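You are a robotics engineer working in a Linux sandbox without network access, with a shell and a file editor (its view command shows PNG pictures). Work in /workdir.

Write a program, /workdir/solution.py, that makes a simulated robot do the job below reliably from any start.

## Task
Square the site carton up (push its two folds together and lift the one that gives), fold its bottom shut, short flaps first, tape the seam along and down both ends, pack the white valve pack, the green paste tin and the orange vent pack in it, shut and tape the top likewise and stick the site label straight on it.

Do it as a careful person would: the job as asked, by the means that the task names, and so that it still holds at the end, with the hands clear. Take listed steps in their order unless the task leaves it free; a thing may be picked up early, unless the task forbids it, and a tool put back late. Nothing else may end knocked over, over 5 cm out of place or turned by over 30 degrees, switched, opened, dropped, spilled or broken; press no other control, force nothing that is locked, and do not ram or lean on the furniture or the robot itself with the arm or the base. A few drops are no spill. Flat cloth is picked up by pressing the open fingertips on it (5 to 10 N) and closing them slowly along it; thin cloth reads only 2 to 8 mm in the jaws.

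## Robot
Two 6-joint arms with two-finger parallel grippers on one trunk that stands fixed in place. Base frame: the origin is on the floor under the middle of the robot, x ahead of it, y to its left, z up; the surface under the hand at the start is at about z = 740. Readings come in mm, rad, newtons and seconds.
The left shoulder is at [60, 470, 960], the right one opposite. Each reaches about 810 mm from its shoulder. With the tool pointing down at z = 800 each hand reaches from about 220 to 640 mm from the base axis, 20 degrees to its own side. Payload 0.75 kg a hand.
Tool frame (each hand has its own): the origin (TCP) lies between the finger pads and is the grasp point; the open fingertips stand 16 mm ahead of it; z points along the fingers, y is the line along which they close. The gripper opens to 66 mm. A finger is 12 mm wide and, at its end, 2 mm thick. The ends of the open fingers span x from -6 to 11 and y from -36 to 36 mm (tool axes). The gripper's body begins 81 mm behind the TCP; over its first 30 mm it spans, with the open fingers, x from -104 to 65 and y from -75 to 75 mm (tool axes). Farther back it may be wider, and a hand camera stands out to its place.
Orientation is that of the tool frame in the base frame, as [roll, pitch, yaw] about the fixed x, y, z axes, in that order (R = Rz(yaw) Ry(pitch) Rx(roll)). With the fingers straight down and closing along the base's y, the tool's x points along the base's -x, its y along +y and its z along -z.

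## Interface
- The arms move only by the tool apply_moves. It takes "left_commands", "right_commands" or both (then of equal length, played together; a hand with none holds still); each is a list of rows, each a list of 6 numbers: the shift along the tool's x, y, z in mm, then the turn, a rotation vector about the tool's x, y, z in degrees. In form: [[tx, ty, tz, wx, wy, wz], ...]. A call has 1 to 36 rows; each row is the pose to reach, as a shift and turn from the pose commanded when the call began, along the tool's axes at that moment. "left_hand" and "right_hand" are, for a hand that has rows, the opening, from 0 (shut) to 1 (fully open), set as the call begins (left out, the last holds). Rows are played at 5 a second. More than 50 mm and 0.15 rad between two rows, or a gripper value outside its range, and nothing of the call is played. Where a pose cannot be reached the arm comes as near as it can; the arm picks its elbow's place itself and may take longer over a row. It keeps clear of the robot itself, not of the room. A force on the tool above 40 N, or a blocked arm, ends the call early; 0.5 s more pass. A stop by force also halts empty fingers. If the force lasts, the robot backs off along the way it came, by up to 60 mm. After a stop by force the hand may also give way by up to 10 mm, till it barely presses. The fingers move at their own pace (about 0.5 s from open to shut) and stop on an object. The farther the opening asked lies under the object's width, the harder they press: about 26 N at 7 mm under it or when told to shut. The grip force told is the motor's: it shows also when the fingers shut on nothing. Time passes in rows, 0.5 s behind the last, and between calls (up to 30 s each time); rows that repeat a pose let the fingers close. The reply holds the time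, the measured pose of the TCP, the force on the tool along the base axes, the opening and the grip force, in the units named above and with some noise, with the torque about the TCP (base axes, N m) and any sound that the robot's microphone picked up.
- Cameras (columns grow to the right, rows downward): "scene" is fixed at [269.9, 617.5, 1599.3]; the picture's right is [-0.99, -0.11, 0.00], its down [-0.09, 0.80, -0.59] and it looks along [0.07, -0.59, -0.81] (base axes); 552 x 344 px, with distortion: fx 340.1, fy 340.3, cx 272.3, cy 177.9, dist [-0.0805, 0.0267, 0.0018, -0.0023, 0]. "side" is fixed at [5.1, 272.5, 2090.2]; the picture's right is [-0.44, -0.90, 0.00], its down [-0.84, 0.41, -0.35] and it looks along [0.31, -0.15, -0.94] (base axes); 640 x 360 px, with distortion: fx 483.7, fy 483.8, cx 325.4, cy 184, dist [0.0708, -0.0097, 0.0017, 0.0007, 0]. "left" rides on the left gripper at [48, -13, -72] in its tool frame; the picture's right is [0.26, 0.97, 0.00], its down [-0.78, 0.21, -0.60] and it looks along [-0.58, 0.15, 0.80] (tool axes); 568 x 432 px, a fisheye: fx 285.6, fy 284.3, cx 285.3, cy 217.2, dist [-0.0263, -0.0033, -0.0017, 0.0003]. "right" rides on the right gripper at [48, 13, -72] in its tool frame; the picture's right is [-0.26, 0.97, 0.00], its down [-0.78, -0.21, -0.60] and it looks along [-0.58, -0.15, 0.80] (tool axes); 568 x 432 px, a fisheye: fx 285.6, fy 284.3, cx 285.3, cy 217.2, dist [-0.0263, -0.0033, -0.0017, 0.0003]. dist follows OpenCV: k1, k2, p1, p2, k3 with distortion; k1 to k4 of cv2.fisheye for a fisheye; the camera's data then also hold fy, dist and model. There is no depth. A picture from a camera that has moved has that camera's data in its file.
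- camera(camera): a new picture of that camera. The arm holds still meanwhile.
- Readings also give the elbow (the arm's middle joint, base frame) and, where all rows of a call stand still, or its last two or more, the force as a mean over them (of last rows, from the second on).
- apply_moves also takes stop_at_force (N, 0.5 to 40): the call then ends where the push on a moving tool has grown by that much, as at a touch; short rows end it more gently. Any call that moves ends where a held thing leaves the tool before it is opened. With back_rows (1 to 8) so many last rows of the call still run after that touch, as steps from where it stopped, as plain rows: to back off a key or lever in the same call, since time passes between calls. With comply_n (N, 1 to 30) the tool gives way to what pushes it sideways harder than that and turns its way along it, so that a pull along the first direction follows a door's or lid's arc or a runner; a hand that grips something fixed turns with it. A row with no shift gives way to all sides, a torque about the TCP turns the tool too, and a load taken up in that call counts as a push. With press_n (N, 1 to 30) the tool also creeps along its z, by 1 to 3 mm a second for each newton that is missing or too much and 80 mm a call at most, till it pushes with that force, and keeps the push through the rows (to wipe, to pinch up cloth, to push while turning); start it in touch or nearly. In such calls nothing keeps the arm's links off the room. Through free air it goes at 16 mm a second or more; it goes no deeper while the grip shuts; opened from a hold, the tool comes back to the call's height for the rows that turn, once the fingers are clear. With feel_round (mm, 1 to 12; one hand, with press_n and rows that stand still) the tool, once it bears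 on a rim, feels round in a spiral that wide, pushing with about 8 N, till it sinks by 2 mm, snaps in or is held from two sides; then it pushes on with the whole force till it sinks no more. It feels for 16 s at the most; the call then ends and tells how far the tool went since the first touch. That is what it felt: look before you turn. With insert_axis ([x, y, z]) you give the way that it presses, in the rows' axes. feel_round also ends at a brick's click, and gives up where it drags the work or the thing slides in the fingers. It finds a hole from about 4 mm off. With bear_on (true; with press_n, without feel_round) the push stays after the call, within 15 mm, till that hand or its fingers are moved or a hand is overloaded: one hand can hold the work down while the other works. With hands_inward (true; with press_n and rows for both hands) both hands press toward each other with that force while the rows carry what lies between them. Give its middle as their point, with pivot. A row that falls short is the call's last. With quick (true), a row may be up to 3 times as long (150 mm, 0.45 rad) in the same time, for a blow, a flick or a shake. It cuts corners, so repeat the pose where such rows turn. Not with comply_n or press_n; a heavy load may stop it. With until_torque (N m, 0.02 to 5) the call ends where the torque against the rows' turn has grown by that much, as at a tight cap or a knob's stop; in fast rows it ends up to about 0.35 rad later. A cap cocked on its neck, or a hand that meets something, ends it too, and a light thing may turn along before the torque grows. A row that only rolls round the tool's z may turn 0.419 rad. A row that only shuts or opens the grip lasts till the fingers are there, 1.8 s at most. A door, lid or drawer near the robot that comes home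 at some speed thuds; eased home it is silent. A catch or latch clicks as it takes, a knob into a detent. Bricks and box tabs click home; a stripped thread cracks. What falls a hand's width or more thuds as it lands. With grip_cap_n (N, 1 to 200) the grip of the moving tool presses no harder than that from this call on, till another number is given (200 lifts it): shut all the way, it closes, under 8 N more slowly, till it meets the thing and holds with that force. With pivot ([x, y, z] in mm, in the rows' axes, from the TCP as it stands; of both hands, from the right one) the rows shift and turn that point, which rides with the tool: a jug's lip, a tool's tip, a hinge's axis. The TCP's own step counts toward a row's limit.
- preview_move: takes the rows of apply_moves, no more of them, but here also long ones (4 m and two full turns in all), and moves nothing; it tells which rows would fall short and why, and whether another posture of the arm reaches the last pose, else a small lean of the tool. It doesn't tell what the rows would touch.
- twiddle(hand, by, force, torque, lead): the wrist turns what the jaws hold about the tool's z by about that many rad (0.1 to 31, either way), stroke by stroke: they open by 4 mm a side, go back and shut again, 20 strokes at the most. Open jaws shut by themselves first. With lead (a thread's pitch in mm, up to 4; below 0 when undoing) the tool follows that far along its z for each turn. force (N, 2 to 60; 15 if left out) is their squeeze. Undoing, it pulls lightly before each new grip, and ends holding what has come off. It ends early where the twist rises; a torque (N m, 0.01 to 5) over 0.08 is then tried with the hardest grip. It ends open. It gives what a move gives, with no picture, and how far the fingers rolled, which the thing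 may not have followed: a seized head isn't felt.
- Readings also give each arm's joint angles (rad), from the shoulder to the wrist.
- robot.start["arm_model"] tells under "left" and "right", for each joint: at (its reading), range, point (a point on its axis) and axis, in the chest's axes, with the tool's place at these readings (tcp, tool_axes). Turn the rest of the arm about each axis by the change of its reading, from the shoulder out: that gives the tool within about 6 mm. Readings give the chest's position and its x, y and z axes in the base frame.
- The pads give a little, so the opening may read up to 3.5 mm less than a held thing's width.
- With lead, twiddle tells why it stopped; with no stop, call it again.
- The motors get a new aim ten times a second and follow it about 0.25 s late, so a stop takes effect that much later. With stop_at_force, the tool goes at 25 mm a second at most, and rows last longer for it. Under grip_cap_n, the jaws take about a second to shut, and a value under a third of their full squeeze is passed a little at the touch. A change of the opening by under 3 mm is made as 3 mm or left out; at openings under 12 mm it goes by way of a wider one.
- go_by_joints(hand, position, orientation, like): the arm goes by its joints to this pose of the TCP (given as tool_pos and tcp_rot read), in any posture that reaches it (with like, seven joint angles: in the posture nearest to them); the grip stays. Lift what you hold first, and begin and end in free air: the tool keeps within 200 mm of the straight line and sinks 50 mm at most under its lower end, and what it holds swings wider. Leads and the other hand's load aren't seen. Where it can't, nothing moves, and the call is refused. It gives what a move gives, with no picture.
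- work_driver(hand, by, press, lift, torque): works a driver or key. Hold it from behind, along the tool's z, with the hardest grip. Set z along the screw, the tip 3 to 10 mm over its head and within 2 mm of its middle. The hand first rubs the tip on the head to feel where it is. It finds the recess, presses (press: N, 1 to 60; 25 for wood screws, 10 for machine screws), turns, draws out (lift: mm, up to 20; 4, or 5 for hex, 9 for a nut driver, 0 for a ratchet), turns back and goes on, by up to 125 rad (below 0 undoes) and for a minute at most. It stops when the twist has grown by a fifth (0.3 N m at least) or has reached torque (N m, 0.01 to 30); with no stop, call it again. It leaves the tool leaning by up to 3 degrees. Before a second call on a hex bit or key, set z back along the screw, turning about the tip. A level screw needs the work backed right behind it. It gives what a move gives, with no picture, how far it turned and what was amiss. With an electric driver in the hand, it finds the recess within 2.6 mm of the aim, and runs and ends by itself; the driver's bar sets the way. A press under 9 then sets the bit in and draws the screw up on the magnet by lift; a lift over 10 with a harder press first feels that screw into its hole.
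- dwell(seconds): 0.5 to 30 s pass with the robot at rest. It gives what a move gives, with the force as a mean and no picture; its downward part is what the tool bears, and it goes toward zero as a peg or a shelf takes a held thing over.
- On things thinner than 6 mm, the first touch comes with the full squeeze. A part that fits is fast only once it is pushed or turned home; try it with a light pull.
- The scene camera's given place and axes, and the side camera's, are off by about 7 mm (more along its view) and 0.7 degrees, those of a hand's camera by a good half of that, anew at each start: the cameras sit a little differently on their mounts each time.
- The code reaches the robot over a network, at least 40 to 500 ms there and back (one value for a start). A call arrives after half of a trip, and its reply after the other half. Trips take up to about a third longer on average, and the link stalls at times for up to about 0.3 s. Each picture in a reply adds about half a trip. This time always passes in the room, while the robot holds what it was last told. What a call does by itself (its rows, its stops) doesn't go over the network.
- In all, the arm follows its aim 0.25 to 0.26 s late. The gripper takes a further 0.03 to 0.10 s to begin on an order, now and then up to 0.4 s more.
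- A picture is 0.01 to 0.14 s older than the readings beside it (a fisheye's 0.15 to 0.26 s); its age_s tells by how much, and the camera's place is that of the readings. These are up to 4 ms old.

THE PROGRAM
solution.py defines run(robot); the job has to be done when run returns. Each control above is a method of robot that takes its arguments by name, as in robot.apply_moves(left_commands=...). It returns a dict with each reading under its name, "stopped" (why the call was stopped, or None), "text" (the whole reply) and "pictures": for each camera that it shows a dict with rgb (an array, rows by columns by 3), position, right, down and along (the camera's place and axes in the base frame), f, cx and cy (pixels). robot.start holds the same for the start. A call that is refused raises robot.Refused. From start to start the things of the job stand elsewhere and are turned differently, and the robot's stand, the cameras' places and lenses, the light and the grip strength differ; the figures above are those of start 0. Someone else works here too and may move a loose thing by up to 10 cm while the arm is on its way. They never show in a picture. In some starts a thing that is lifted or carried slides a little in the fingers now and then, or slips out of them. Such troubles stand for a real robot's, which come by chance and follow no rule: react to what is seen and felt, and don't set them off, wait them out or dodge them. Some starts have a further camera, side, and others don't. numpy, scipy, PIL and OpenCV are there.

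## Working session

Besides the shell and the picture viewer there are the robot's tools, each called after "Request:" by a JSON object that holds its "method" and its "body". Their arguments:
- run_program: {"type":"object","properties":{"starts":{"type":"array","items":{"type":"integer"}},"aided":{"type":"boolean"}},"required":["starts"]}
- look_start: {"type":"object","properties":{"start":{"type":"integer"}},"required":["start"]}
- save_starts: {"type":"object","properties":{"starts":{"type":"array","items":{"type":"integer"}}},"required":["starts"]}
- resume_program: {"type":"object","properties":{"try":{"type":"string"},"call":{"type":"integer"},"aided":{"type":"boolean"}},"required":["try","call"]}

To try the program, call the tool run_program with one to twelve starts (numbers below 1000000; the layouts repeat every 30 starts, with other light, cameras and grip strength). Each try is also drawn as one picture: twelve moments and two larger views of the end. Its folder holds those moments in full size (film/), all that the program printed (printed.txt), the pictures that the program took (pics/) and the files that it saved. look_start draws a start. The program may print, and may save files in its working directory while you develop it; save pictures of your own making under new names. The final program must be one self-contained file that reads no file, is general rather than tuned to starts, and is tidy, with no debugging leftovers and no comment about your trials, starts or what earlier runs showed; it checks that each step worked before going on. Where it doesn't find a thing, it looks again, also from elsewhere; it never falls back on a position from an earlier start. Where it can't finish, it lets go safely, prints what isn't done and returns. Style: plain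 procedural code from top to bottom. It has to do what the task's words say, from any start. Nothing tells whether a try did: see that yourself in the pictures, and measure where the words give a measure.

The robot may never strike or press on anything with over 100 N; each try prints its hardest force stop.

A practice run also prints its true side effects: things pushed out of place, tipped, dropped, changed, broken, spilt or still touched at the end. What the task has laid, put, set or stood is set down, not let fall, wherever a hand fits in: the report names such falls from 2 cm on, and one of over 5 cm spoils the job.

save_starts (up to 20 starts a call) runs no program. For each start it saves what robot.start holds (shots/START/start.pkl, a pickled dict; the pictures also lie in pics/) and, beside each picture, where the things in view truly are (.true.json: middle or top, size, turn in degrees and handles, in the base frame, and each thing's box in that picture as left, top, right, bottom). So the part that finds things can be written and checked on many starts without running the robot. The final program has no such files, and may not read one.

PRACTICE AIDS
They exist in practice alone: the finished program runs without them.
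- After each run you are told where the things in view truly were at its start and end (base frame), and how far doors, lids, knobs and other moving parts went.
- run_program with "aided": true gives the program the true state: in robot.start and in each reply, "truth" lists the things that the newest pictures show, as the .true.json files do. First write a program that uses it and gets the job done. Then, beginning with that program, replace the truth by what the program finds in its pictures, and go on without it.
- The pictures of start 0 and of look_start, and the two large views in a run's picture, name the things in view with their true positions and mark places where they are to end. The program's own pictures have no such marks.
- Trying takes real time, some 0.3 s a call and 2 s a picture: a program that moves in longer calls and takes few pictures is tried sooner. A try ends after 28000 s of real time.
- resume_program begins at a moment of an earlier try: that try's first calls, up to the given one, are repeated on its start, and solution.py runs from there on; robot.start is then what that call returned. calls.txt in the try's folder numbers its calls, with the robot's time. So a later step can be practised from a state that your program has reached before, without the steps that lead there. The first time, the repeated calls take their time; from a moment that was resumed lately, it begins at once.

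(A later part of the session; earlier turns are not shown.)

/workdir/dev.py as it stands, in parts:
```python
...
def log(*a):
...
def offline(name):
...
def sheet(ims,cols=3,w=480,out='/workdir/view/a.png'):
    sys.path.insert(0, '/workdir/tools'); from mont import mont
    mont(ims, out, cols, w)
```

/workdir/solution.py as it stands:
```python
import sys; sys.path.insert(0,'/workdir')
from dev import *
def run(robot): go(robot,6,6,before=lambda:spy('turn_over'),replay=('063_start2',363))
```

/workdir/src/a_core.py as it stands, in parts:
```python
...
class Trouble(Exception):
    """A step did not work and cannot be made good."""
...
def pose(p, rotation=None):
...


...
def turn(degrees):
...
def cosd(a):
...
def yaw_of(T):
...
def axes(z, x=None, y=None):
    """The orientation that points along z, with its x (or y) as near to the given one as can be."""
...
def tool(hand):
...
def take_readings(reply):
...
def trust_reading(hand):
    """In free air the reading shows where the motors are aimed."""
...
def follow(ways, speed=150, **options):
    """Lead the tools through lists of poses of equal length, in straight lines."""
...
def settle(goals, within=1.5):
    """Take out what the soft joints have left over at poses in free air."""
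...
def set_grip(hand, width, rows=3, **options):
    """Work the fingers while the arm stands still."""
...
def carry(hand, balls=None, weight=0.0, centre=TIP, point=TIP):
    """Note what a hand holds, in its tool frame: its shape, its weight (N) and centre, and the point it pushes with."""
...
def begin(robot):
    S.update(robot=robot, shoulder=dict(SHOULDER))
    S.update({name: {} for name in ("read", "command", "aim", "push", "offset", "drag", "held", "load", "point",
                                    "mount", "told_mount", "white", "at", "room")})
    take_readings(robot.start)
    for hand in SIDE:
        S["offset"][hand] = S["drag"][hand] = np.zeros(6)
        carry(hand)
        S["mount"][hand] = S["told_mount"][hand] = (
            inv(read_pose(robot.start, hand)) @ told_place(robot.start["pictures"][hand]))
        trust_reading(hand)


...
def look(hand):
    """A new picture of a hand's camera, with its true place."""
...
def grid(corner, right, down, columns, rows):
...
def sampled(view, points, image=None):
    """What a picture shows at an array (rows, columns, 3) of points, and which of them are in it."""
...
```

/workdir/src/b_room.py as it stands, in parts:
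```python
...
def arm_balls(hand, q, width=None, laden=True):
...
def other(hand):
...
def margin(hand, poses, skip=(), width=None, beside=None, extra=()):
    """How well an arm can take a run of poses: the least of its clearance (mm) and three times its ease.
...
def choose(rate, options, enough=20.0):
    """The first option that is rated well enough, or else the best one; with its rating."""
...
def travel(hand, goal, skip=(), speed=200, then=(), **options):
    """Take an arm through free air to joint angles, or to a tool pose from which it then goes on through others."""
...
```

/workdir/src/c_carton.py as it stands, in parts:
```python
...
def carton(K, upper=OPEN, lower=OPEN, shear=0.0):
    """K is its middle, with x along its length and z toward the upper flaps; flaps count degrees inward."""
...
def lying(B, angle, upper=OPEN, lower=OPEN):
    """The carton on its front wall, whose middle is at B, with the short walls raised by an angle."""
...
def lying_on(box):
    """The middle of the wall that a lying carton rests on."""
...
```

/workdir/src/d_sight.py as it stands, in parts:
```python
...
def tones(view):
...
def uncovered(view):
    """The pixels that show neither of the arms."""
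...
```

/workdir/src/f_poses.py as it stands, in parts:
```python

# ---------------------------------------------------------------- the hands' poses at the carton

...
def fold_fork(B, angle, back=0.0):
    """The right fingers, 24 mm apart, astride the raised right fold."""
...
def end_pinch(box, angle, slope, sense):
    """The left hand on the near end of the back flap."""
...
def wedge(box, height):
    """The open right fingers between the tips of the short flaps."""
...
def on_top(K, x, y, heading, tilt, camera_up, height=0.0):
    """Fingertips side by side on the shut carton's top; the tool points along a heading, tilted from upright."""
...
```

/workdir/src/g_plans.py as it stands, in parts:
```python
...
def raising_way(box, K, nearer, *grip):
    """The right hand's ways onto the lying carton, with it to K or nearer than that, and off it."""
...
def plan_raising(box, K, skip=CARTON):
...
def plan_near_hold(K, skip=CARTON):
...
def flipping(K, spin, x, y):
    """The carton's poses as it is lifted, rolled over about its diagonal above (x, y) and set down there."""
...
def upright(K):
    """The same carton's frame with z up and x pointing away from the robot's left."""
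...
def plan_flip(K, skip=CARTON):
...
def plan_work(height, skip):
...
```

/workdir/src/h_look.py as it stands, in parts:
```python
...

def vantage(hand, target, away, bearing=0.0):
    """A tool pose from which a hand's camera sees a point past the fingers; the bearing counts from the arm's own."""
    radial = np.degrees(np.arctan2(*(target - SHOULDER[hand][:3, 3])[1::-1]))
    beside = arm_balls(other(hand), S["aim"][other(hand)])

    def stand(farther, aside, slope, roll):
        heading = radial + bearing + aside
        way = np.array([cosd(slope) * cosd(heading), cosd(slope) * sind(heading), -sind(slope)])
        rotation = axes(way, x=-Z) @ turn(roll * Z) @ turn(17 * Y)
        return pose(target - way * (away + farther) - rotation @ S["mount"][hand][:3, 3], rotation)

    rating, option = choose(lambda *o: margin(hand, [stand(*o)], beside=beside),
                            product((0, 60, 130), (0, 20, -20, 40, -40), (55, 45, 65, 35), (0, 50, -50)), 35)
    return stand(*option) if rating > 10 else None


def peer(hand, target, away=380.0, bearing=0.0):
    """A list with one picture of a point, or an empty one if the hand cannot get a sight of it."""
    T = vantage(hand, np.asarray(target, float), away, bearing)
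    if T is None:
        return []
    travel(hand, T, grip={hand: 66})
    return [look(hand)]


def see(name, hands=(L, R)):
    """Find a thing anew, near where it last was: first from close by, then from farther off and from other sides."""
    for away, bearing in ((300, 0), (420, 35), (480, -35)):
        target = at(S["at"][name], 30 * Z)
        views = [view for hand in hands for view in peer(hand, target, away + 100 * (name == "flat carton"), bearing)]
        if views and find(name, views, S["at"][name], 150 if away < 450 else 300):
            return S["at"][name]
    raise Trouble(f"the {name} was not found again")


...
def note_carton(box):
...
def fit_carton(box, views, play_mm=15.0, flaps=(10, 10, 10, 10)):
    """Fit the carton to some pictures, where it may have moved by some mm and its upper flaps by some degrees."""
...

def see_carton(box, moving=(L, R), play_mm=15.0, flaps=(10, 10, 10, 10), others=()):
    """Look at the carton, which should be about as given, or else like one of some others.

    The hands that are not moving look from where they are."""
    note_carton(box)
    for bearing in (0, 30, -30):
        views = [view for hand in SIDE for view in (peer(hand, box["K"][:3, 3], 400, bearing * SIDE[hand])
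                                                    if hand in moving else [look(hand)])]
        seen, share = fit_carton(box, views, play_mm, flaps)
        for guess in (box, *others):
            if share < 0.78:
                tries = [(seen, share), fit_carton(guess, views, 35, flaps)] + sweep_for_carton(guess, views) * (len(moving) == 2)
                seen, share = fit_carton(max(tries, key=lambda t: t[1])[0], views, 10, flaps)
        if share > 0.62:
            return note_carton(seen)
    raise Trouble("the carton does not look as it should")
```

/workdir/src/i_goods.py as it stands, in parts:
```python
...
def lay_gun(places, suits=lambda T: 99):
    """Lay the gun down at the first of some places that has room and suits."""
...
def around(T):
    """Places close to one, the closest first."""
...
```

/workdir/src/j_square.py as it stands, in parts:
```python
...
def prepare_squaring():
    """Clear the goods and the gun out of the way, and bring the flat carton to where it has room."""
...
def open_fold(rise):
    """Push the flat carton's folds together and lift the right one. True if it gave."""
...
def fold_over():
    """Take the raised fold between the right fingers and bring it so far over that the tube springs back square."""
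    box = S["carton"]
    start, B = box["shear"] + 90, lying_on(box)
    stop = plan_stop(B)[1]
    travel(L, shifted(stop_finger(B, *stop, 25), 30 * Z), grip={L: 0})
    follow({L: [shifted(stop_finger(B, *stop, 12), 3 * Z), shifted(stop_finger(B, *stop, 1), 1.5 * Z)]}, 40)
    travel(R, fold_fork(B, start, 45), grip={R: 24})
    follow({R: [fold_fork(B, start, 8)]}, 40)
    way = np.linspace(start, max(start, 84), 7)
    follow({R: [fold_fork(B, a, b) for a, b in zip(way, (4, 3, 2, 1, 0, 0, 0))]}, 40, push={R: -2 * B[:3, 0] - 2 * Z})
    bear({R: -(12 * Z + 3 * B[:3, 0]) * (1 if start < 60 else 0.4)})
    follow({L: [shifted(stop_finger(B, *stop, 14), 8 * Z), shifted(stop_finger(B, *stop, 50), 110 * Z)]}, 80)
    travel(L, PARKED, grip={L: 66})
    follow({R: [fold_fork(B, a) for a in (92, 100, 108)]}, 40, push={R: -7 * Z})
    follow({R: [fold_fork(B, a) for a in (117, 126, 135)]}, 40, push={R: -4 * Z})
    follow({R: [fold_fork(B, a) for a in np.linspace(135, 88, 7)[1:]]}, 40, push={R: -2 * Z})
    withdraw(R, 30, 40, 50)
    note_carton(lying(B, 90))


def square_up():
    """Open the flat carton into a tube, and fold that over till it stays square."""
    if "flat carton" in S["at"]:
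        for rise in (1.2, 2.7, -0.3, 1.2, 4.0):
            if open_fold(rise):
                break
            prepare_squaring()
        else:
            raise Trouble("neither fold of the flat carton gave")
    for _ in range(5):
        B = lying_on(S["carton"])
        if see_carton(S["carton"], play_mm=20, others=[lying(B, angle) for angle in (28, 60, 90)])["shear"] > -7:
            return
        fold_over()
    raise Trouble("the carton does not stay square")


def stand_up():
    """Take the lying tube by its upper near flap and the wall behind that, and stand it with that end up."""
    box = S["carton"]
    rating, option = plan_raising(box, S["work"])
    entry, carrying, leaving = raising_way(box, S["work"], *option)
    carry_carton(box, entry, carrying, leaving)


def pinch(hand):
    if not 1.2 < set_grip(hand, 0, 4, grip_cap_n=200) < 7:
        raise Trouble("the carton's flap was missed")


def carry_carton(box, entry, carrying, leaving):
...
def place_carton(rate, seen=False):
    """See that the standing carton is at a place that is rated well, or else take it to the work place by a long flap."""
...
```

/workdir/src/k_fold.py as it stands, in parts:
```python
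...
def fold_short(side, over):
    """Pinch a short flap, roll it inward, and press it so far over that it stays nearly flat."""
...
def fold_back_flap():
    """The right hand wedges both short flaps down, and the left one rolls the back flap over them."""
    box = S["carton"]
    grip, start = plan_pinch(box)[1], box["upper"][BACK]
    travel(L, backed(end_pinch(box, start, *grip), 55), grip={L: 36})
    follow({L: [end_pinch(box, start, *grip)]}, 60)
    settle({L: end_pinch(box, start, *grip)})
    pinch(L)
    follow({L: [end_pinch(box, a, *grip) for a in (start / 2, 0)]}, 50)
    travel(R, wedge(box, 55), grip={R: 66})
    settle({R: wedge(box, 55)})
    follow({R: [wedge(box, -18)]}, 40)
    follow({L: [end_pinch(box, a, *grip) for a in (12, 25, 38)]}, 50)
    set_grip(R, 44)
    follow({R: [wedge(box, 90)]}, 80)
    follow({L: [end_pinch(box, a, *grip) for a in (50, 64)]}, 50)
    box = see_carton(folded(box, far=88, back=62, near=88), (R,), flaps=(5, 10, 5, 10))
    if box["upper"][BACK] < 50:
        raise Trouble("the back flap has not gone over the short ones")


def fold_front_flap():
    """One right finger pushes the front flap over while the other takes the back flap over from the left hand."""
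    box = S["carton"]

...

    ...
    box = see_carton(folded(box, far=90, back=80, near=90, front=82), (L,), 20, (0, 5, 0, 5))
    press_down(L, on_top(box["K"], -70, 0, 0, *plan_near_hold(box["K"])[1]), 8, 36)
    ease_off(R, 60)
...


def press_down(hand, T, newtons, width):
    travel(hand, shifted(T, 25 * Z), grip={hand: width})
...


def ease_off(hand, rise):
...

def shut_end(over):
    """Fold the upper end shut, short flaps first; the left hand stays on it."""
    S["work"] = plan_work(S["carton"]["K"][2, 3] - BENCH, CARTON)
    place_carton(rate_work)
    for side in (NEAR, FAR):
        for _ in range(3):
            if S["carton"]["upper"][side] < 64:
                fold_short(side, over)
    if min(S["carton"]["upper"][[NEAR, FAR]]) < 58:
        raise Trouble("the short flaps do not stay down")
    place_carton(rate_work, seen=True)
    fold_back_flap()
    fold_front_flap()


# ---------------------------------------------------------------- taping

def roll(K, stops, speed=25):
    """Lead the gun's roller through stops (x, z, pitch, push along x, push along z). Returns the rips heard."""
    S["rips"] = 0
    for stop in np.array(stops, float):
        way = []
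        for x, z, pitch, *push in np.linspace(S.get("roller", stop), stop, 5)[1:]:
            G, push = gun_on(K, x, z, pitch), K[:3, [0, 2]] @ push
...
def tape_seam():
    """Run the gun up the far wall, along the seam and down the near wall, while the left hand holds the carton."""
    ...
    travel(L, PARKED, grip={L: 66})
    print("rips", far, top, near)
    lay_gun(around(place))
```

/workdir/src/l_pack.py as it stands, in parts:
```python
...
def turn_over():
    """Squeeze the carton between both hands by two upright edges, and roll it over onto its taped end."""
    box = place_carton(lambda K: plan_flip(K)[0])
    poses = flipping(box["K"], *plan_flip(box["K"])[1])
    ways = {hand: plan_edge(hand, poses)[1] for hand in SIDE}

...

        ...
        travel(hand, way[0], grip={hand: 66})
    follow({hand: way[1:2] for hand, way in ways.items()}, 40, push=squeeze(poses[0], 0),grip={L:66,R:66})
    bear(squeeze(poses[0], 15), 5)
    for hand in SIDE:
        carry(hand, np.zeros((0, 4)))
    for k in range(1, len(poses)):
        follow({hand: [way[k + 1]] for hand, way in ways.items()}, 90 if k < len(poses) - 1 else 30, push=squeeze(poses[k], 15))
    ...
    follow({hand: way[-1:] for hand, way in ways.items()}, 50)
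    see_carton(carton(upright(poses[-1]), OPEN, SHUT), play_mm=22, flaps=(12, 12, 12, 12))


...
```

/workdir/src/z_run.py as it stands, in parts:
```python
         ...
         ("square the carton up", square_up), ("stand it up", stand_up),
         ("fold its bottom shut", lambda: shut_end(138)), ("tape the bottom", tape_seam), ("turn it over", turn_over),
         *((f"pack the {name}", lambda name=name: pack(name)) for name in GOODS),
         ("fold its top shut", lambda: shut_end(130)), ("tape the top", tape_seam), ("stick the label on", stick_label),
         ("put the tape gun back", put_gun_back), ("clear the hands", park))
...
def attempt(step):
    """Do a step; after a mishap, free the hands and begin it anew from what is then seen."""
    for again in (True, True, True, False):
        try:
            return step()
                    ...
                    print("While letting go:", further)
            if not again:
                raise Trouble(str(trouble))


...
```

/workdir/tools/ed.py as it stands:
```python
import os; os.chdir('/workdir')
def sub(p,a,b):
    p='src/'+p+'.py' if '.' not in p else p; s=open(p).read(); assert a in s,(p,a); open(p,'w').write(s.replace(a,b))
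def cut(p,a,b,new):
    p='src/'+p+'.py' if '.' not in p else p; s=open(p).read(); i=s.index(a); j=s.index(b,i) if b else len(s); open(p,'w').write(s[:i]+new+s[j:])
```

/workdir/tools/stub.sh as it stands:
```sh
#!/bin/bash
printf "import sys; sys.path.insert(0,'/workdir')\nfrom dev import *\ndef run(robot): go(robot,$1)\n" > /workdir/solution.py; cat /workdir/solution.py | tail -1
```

```bash
cd /workdir; cat > /tmp/e1.py <<'EOF'
import sys; sys.path.insert(0,'/workdir/tools')
from ed import *
sub('j_square','''(117, 126, 135)]}, 40, push={R: -4 * Z})
    follow({R: [fold_fork(B, a) for a in np.linspace(135, 88, 7)[1:]]}''','''(118, 128, 138)]}, 40, push={R: -4 * Z})
    follow({R: [fold_fork(B, a) for a in np.linspace(138, 96, 7)[1:]]}''')
cut('j_square','def square_up():','def pinch(hand):','''def square_up():
    """Open the flat carton into a tube, and fold that over till it stays square."""
    while "flat carton" in S["at"]:
        S["pushes"] = S.get("pushes", 0) + 1
        if S["pushes"] > 8:
            raise Trouble("neither fold of the flat carton gave")
        if S["pushes"] > 1:
            prepare_squaring()
        open_fold((4.0, 1.2, 2.7, -0.3, 1.2)[S["pushes"] % 5])
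    for _ in range(5):
        B = lying_on(S["carton"])
        if see_carton(S["carton"], play_mm=20, others=[lying(B, angle) for angle in (28, 60, 90)])["shear"] > -7:
            return
        fold_over()
    raise Trouble("the carton does not stay square")


def stand_up():
    """Take the lying tube by its upper near flap and the wall behind that, and stand it with that end up."""
    box = tube = S.setdefault("tube", S["carton"])
    for k in range(4):
        if k or S["mishaps"]:
            box = see_carton(S["carton"], others=[carton(S["work"]), tube])
        if box["K"][2, 2] > 0.5:
            return
        carry_carton(box, *raising_way(box, S["work"], *plan_raising(box, S["work"])[1]))
    raise Trouble("the carton does not stand")


''')
sub('z_run','''    for again in (True, True, True, False):
        try:''','''    for S["mishaps"] in range(4):
        try:''')
sub('z_run','''            if not again:
                raise Trouble(str(trouble))
''','''    raise Trouble("too many mishaps")
''')
sub('z_run','''    for hand in SIDE:
        trust_reading(hand)
    holder''','''    take_readings(S["robot"].dwell(seconds=1.5))
    for hand in SIDE:
        trust_reading(hand)
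    holder''')
sub('a_core','S.update(robot=robot, shoulder=dict(SHOULDER))','S.update(robot=robot, shoulder=dict(SHOULDER), mishaps=0)')
sub('k_fold','''    follow({L: [end_pinch(box, a, *grip) for a in (start / 2, 0)]}, 50)
    travel(R, wedge(box, 55), grip={R: 66})
    settle({R: wedge(box, 55)})
    follow({R: [wedge(box, -18)]}, 40)
    follow({L: [end_pinch(box, a, *grip) for a in (12, 25, 38)]}, 50)
    set_grip(R, 44)
    follow({R: [wedge(box, 90)]}, 80)
    follow({L: [end_pinch(box, a, *grip) for a in (50, 64)]}, 50)
''','''    if max(box["upper"][[BACK, FRONT]]) < 20 or min(box["upper"][[NEAR, FAR]]) < 80:
        follow({L: [end_pinch(box, a, *grip) for a in (start / 2, 0)]}, 50)
        travel(R, wedge(box, 55), grip={R: 66})
        settle({R: wedge(box, 55)})
        follow({R: [wedge(box, -18)]}, 40)
        follow({L: [end_pinch(box, a, *grip) for a in (12, 25, 38)]}, 50)
        set_grip(R, 44)
        follow({R: [wedge(box, 90)]}, 80)
        start = 38
    follow({L: [end_pinch(box, a, *grip) for a in np.linspace(start, 64, 5)[1:]]}, 50)
''')
cut('k_fold','''    press_down(L, on_top(box["K"], -70''','def press_down','''    hold_shut()
    ease_off(R, 60)
    box = see_carton(dict(box, upper=np.array(SHUT, float)), (R,))
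    if at(inv(box["K"]) @ tool(L), TIP)[2] > HEIGHT / 2 + 9:
        raise Trouble("the long flaps do not lie flat")


def hold_shut():
    K = S["carton"]["K"]
    press_down(L, on_top(K, -70, 0, 0, *plan_near_hold(K)[1]), 8, 36)


''')
cut('k_fold','def shut_end(over):','# ------','''def shut_end(over):
    """Fold the upper end shut, short flaps first; the left hand stays on it."""
    box = S["carton"]
    if S["mishaps"]:
        sprung = [dict(box, upper=np.array(upper, float)) for upper in
                  (OPEN, (0, 0, 70, 0), (70, 0, 70, 0), (87, 25, 87, 0), (87, 45, 87, 45), SHUT)]
        see_carton(box, flaps=(15, 15, 15, 15), others=sprung, enough=1)
    S["work"] = plan_work(box["K"][2, 3] - BENCH, CARTON)
    if min(S["carton"]["upper"]) > 80:
        return hold_shut()
    place_carton(rate_work, seen=True)
    for side in (NEAR, FAR):
        for _ in range(3):
            if S["carton"]["upper"][side] < 64:
                fold_short(side, over)
    if min(S["carton"]["upper"][[NEAR, FAR]]) < 58:
        raise Trouble("the short flaps do not stay down")
    place_carton(rate_work, seen=True)
    fold_back_flap()
    fold_front_flap()


''')
sub('h_look','flaps=(10, 10, 10, 10), others=()):','flaps=(10, 10, 10, 10), others=(), enough=0.78):')
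sub('h_look','if share < 0.78:','if share < enough:')
sub('l_pack',',grip={L:66,R:66})',')')
sub('l_pack','''    box = place_carton(lambda K: plan_flip(K)[0])
    poses = flipping(box["K"], *plan_flip(box["K"])[1])
''','''    if "ways up" in S and min(see_carton(S["carton"], play_mm=22, others=S["ways up"])["lower"]) > 80:
        return
    box = place_carton(lambda K: plan_flip(K)[0], seen=True)
    poses = flipping(box["K"], *plan_flip(box["K"])[1])
    S["ways up"] = [box, carton(upright(poses[-1]), OPEN, SHUT)]
''')
sub('l_pack','see_carton(carton(upright(poses[-1]), OPEN, SHUT), play_mm=22','see_carton(S["ways up"][1], play_mm=22')
cut('h_look','def vantage(','def peer','''def aimed(hand, target, way, roll):
    """The tool pose whose camera sees a point past the fingers, at the end of a way from it."""
    rotation = axes(way, x=-Z) @ turn(roll * Z) @ turn(17 * Y)
    return pose(target - way - rotation @ S["mount"][hand][:3, 3], rotation)


def first_sight(hand, poses):
    """A list with one picture, from the first of some poses that has room; an empty one if none has."""
    beside = arm_balls(other(hand), S["aim"][other(hand)])
    rating, (T,) = choose(lambda T: margin(hand, [T], beside=beside), ((T,) for T in poses), 35)
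    if rating < 10:
        return []
    travel(hand, T, grip={hand: 66})
    return [look(hand)]


''')
cut('h_look','def peer','def see(','''def peer(hand, target, away=380.0, bearing=0.0):
    """Look at a point from some way off; the bearing counts from the arm's own."""
    heading = bearing + np.degrees(np.arctan2(*(target - SHOULDER[hand][:3, 3])[1::-1]))
    options = product((0, 60, 130), (0, 20, -20, 40, -40), (55, 45, 65, 35), (0, 50, -50))
    return first_sight(hand, (aimed(hand, target, (away + farther) * turn((heading + aside) * Z) @ turn(slope * Y) @ X, roll)
                              for farther, aside, slope, roll in options))


''')
EOF
python3 /tmp/e1.py
cat > /tmp/t1.py <<'EOF'
import sys; sys.path.insert(0,'/workdir')
from dev import *
for name in ('s2_6','s4_12'):
    offline(name); K=S['carton']['K']; print(name,K[:3,3],yaw_of(K))
    for h in SIDE: S['aim'][h]=PARKED; carry(h)
    for hand,end in ((R,1),(L,-1),(R,-1)):
        good=[]
        for slope,aside,away,roll in product((35,45,55,62,70),(0,25,-25,45,-45,60,-60),(260,320),range(-180,180,45)):
            way=away*K[:3,:3]@turn((aside+90+90*end)*Z)@turn(slope*Y)@X
            m=margin(hand,[aimed(hand,at(K,[end*113,0,25]),way,roll)],width=66)
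            if m>30: good.append((round(cosd(slope)*cosd(aside),2),slope,aside,away,roll,round(m)))
        print(hand,end,sorted(good)[::-1][:9])
EOF
python3 /tmp/t1.py | sed 's/np.float64//g'
```

```text
s2_6 [ 407.  -141.6  866.4] -32.79448514287384
right 1 [((0.74), 35, -25, 260, -45, 38), ((0.74), 35, -25, 260, -90, 54), ((0.74), 35, -25, 260, -135, 37), ((0.64), 45, -25, 260, -45, 43), ((0.64), 45, -25, 260, -90, 59), ((0.64), 45, -25, 260, -135, 44), ((0.58), 35, -45, 320, 0, 43), ((0.58), 35, -45, 320, -45, 70), ((0.58), 35, -45, 320, -90, 64)]
left -1 [((0.82), 35, 0, 320, 135, 114), ((0.82), 35, 0, 320, 90, 96), ((0.82), 35, 0, 320, 45, 95), ((0.82), 35, 0, 320, 0, 111), ((0.82), 35, 0, 320, -45, 103), ((0.82), 35, 0, 320, -135, 121), ((0.82), 35, 0, 320, -180, 100), ((0.82), 35, 0, 260, 135, 104), ((0.82), 35, 0, 260, 90, 93)]
right -1 [((0.82), 35, 0, 320, 135, 33), ((0.82), 35, 0, 320, 90, 58), ((0.82), 35, 0, 320, 45, 38), ((0.82), 35, 0, 260, 135, 62), ((0.82), 35, 0, 260, 90, 82), ((0.82), 35, 0, 260, 0, 51), ((0.74), 35, 25, 320, 135, 106), ((0.74), 35, 25, 320, 90, 86), ((0.74), 35, 25, 320, 45, 52)]
s4_12 [ 435.4 -156.1  791.6] -43.10760508519938
right 1 [((0.74), 35, -25, 320, -45, 41), ((0.74), 35, -25, 320, -90, 65), ((0.74), 35, -25, 320, -135, 44), ((0.74), 35, -25, 260, 0, 37), ((0.74), 35, -25, 260, -45, 32), ((0.74), 35, -25, 260, -90, 83), ((0.74), 35, -25, 260, -135, 64), ((0.64), 45, -25, 320, -45, 55), ((0.64), 45, -25, 320, -90, 71)]
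left -1 [((0.82), 35, 0, 320, 135, 59), ((0.82), 35, 0, 320, 90, 89), ((0.82), 35, 0, 320, 45, 104), ((0.82), 35, 0, 320, 0, 88), ((0.82), 35, 0, 320, -135, 51), ((0.82), 35, 0, 260, 90, 61), ((0.82), 35, 0, 260, 45, 79), ((0.82), 35, 0, 260, 0, 72), ((0.74), 35, 25, 320, 135, 59)]
right -1 [((0.82), 35, 0, 260, 90, 52), ((0.74), 35, 25, 320, 135, 54), ((0.74), 35, 25, 320, 90, 82), ((0.74), 35, 25, 320, 0, 79), ((0.74), 35, 25, 320, -45, 45), ((0.74), 35, 25, 260, 90, 48), ((0.74), 35, 25, 260, 0, 91), ((0.74), 35, 25, 260, -45, 60), ((0.74), 35, 25, 260, -90, 41)]
```

```bash
cd /workdir; cat > /tmp/e2.py <<'EOF'
import sys; sys.path.insert(0,'/workdir/tools')
from ed import *
sub('k_fold','''    print("rips", far, top, near)
    lay_gun(around(place))
''','''    print("rips", far, top, near)
    lay_gun(around(place))


def tape_along(views, start, way, across, length):
    """The length of a line on the carton that is warmer in colour than the card on both sides of it."""
    points = grid(start + way - 48 * across, 2 * way, 2 * across, int(length / 2), 49)
    excess = []
    for view in views:
        both, inside = sampled(view, points, np.dstack([tones(view), uncovered(view)]))
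        warmth = np.ma.masked_array(both[..., 0], ~inside | (both[..., 3] < 0.9))
        excess.append(np.ma.median(warmth[17:32], 0) - np.ma.median(warmth[np.r_[:8, 41:49]], 0))
    S["excess"] = np.ma.array(excess).mean(0).filled(np.nan)
    return length * (np.ma.array(excess).mean(0) > 0.07).mean()


def tape_laid():
    """Look at both ends of the carton. True if the tape runs along the whole seam and well down both walls."""
    K, views = S["carton"]["K"], {}
    for hand, end in SIDE.items():
        options = product((38, 48, 60), (0, -25, 25, -45), (290, 350), (0, -45, 45, -90, 90))
        views[end] = first_sight(hand, (
            aimed(hand, at(K, [end * LENGTH / 2, 0, 35]), away * K[:3, :3] @ turn((aside + 90 + 90 * end) * Z) @ turn(slope * Y) @ X, roll)
            for slope, aside, away, roll in options))
    box, share = fit_carton(S["carton"], views[1] + views[-1], 20)
    K = note_carton(box)["K"]
    seam = tape_along(views[1] + views[-1], at(K, [-LENGTH / 2, 0, HEIGHT / 2]), K[:3, 0], K[:3, 1], LENGTH)
    ends = [tape_along(seen, at(K, [end * LENGTH / 2, 0, HEIGHT / 2]), -Z, K[:3, 1], 70) for end, seen in views.items() if seen]
    print(f"Tape: {seam:.0f} mm along the seam, and down the ends", " and ".join(f"{length:.0f} mm" for length in ends))
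    return share > 0.5 and seam > LENGTH - 20 and min(ends, default=0) > 35


def tape_shut(over):
    """Tape the folded end till the tape is seen to be all there; flaps that have sprung up are folded down again."""
    for _ in range(3):
        if not S["push"][L].any():
            shut_end(over, anew=True)
        tape_seam()
        if tape_laid():
            return
    raise Trouble("the tape does not cover the seam and both ends")
''')
sub('k_fold','def shut_end(over):','def shut_end(over, anew=False):')
sub('k_fold','    if S["mishaps"]:\n','    if anew or S["mishaps"]:\n')
sub('z_run','("tape the bottom", tape_seam)','("tape the bottom", lambda: tape_shut(138))')
sub('z_run','("tape the top", tape_seam)','("tape the top", lambda: tape_shut(130))')
sub('k_fold','''        see_carton(box, flaps=(15, 15, 15, 15), others=sprung, enough=1)
''','''        see_carton(box, flaps=(15, 15, 15, 15), others=sprung, enough=1)
    elif min(box["lower"]) > 80:
        see_carton(box)
''')
EOF
python3 /tmp/e2.py
cat > /tmp/t2.py <<'EOF'
import sys; sys.path.insert(0,'/workdir')
from dev import *
import types
box,views,a,k,S0,truth,n=pickle.load(open('runs/063_start2/fit359.pkl','rb')); S.update(S0); S['robot']=types.SimpleNamespace(truth=truth,n=n)
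b,sh=fit_carton(box,views); K=b['K']; print(sh)
np.set_printoptions(precision=2)
print(tape_along(views,at(K,[-LENGTH/2,0,HEIGHT/2]),K[:3,0],K[:3,1],LENGTH),S['excess'][::4])
print(tape_along(views[:1],at(K,[-LENGTH/2,0,HEIGHT/2]),-Z,K[:3,1],90),S['excess'][::2])
EOF
python3 /tmp/t2.py; cat tools/dry.py | head -40; cat tools/dryall.sh
```

```text
0.8697068403908795
227.0 [0.34 0.39 0.38 0.38 0.37 0.38 0.39 0.4  0.42 0.43 0.44 0.46 0.46 0.49 0.51 0.52 0.54 0.55 0.57 0.58 0.59 0.59 0.6  0.61 0.62 0.63 0.63 0.66 0.62]
66.0 [ 0.28  0.31  0.29  0.28  0.27  0.28  0.27  0.27  0.24  0.23  0.23  0.23  0.23  0.22  0.18  0.14  0.08  0.04  0.   -0.   -0.01 -0.01 -0.01]
"""dry run without physics: perfect world, logs the tightest clearances per step"""
import sys; sys.path.insert(0,'/workdir')
import dev
from dev import *
G=vars(dev); TIGHT={}; COUNT={}
def fake_play(paths,grip=None,push=None,**o):
    push=push or {}; w=where(); COUNT['rows']=COUNT.get('rows',0)+len(next(iter(paths.values())))+3
    for h,x in (grip or {}).items(): S['reply'][h+'_grip_width']=x
    n=len(next(iter(paths.values())))
    for k in list(range(0,n,2))+[n-1]:
        q={h:paths[h][k] if h in paths else S['aim'][h] for h in SIDE}; B={h:arm_balls(h,q[h]) for h in SIDE}
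        d={'arms':apart(B[L],B[R])}
        for h in paths:
            body=arm_balls(h,q[h],laden=False)[len(FINGER)*2:]
            for name,bl in S['room'].items(): d[h[0]+':'+name]=distance(body if name in('carton','flat carton','bench') or 'take' in w or 'stick' in w or 'set_down' in w else B[h],bl)
            d[h[0]+':ease']=3*ease(q[h])
        for name,v in d.items():
            if v<TIGHT.get((w,name),8): TIGHT[(w,name)]=v
    for h in paths: S['aim'][h]=np.array(paths[h][-1]); S['read'][h]=S['aim'][h]-S['offset'][h]; S['push'][h]=push.get(h,np.zeros(3))
    return False
def fake_grip(hand,width,rows=3,**o):
    f=sys._getframe(1); n=f.f_code.co_name
    if width==0: width={'pinch':2.6,'take_gun':21.8}.get(n,0) if n!='take_good' else size_of(f.f_locals['name'])[1]-.6
    S['reply'][hand+'_grip_width']=width; return width
def fake_look(hand): COUNT['pics']=COUNT.get('pics',0)+1; return dict(name=hand)
def fake_find(name,*a): return True
G.update(play=fake_play,set_grip=fake_grip,look=fake_look,find=fake_find,fit=lambda shape,guess,*a,**k:(np.array(guess,float),.9,0),print=lambda *a:None)
for k,v in dict(tape_found=lambda *a:True).items(): G[k]=v
first=int(os.environ.get('FIRST',1)); last=int(os.environ.get('LAST',99))
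for n in map(int,sys.argv[1:]) if sys.argv[1:] else range(30):
    S.clear(); surveyed(n); TIGHT.clear(); COUNT.clear(); out=[]; t00=time.time()
    if first>1: S.update(pickle.load(open(f'/tmp/dry{n}_{first}.pkl','rb')))
    for k in range(first,min(last+1,len(STEPS))):
        t0=time.time(); r0=COUNT.get('rows',0)
        try: STEPS[k][1]()
        except Exception as e:
            out.append(f'\n   FAILED {k} {e!r} '+' < '.join(f'{f.name}:{f.lineno}' for f in traceback.extract_tb(e.__traceback__)[::-1])); break
        out.append(f"{k}:{(COUNT.get('rows',0)-r0)/5:.0f}/{time.time()-t0:.0f}")
        pickle.dump({k:v for k,v in S.items() if k!='robot'},open(f'/tmp/dry{n}_{k+1}.pkl','wb'))
    print(n,'pics',COUNT.get('pics'),' '.join(out)); t=[f'{w} {x} {v:.0f}' for (w,x),v in TIGHT.items() if v<float(os.environ.get('BELOW',4)) and not(x[2:]=='carton' and w.split('/')[-1] in('fold_short','carry_carton','pack','square_up'))]
cd /workdir; (timeout 570 python tools/dry.py $(seq 0 2 28) > /tmp/d1.txt 2>&1 &  timeout 570 python tools/dry.py $(seq 1 2 29) > /tmp/d2.txt 2>&1; wait); cat /tmp/d1.txt /tmp/d2.txt | sed -E 's/ [0-9]+:[0-9]+\/[0-4]\b//g' | cut -c1-300
```

```bash
cd /workdir; python3 - <<'EOF'
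import sys; sys.path.insert(0,'/workdir/tools')
from ed import *
sub('k_fold','> 0.07).mean()','> 0.11).mean()')
sub('tools/dry.py','tape_found=','tape_laid=')
EOF
cat > tools/brief.sh <<'EOF'
#!/bin/bash
# brief.sh TRY : the noteworthy log lines of each start
for d in /workdir/runs/$1_start*; do echo "## $(basename $d) $(grep -c . $d/trace.txt) calls; $(grep '== ' $d/log.txt | tail -1)"; grep -E "FAILED|Mishap|While|   AT|stopped|heard|Tape:|Label|Packed|spans|END|report failed" $d/log.txt | sed -E 's/ +/ /g; s/np.float64//g' | cut -c1-${W:-170} | head -${N:-14}; done
EOF
chmod +x tools/brief.sh; tools/stub.sh "0,14,retry=True"; df -h /workdir | tail -1; du -sh runs
```

```text
def run(robot): go(robot,0,14,retry=True)
/dev/vda        252G  3.6G   78G   5% /
1.4G	runs
```

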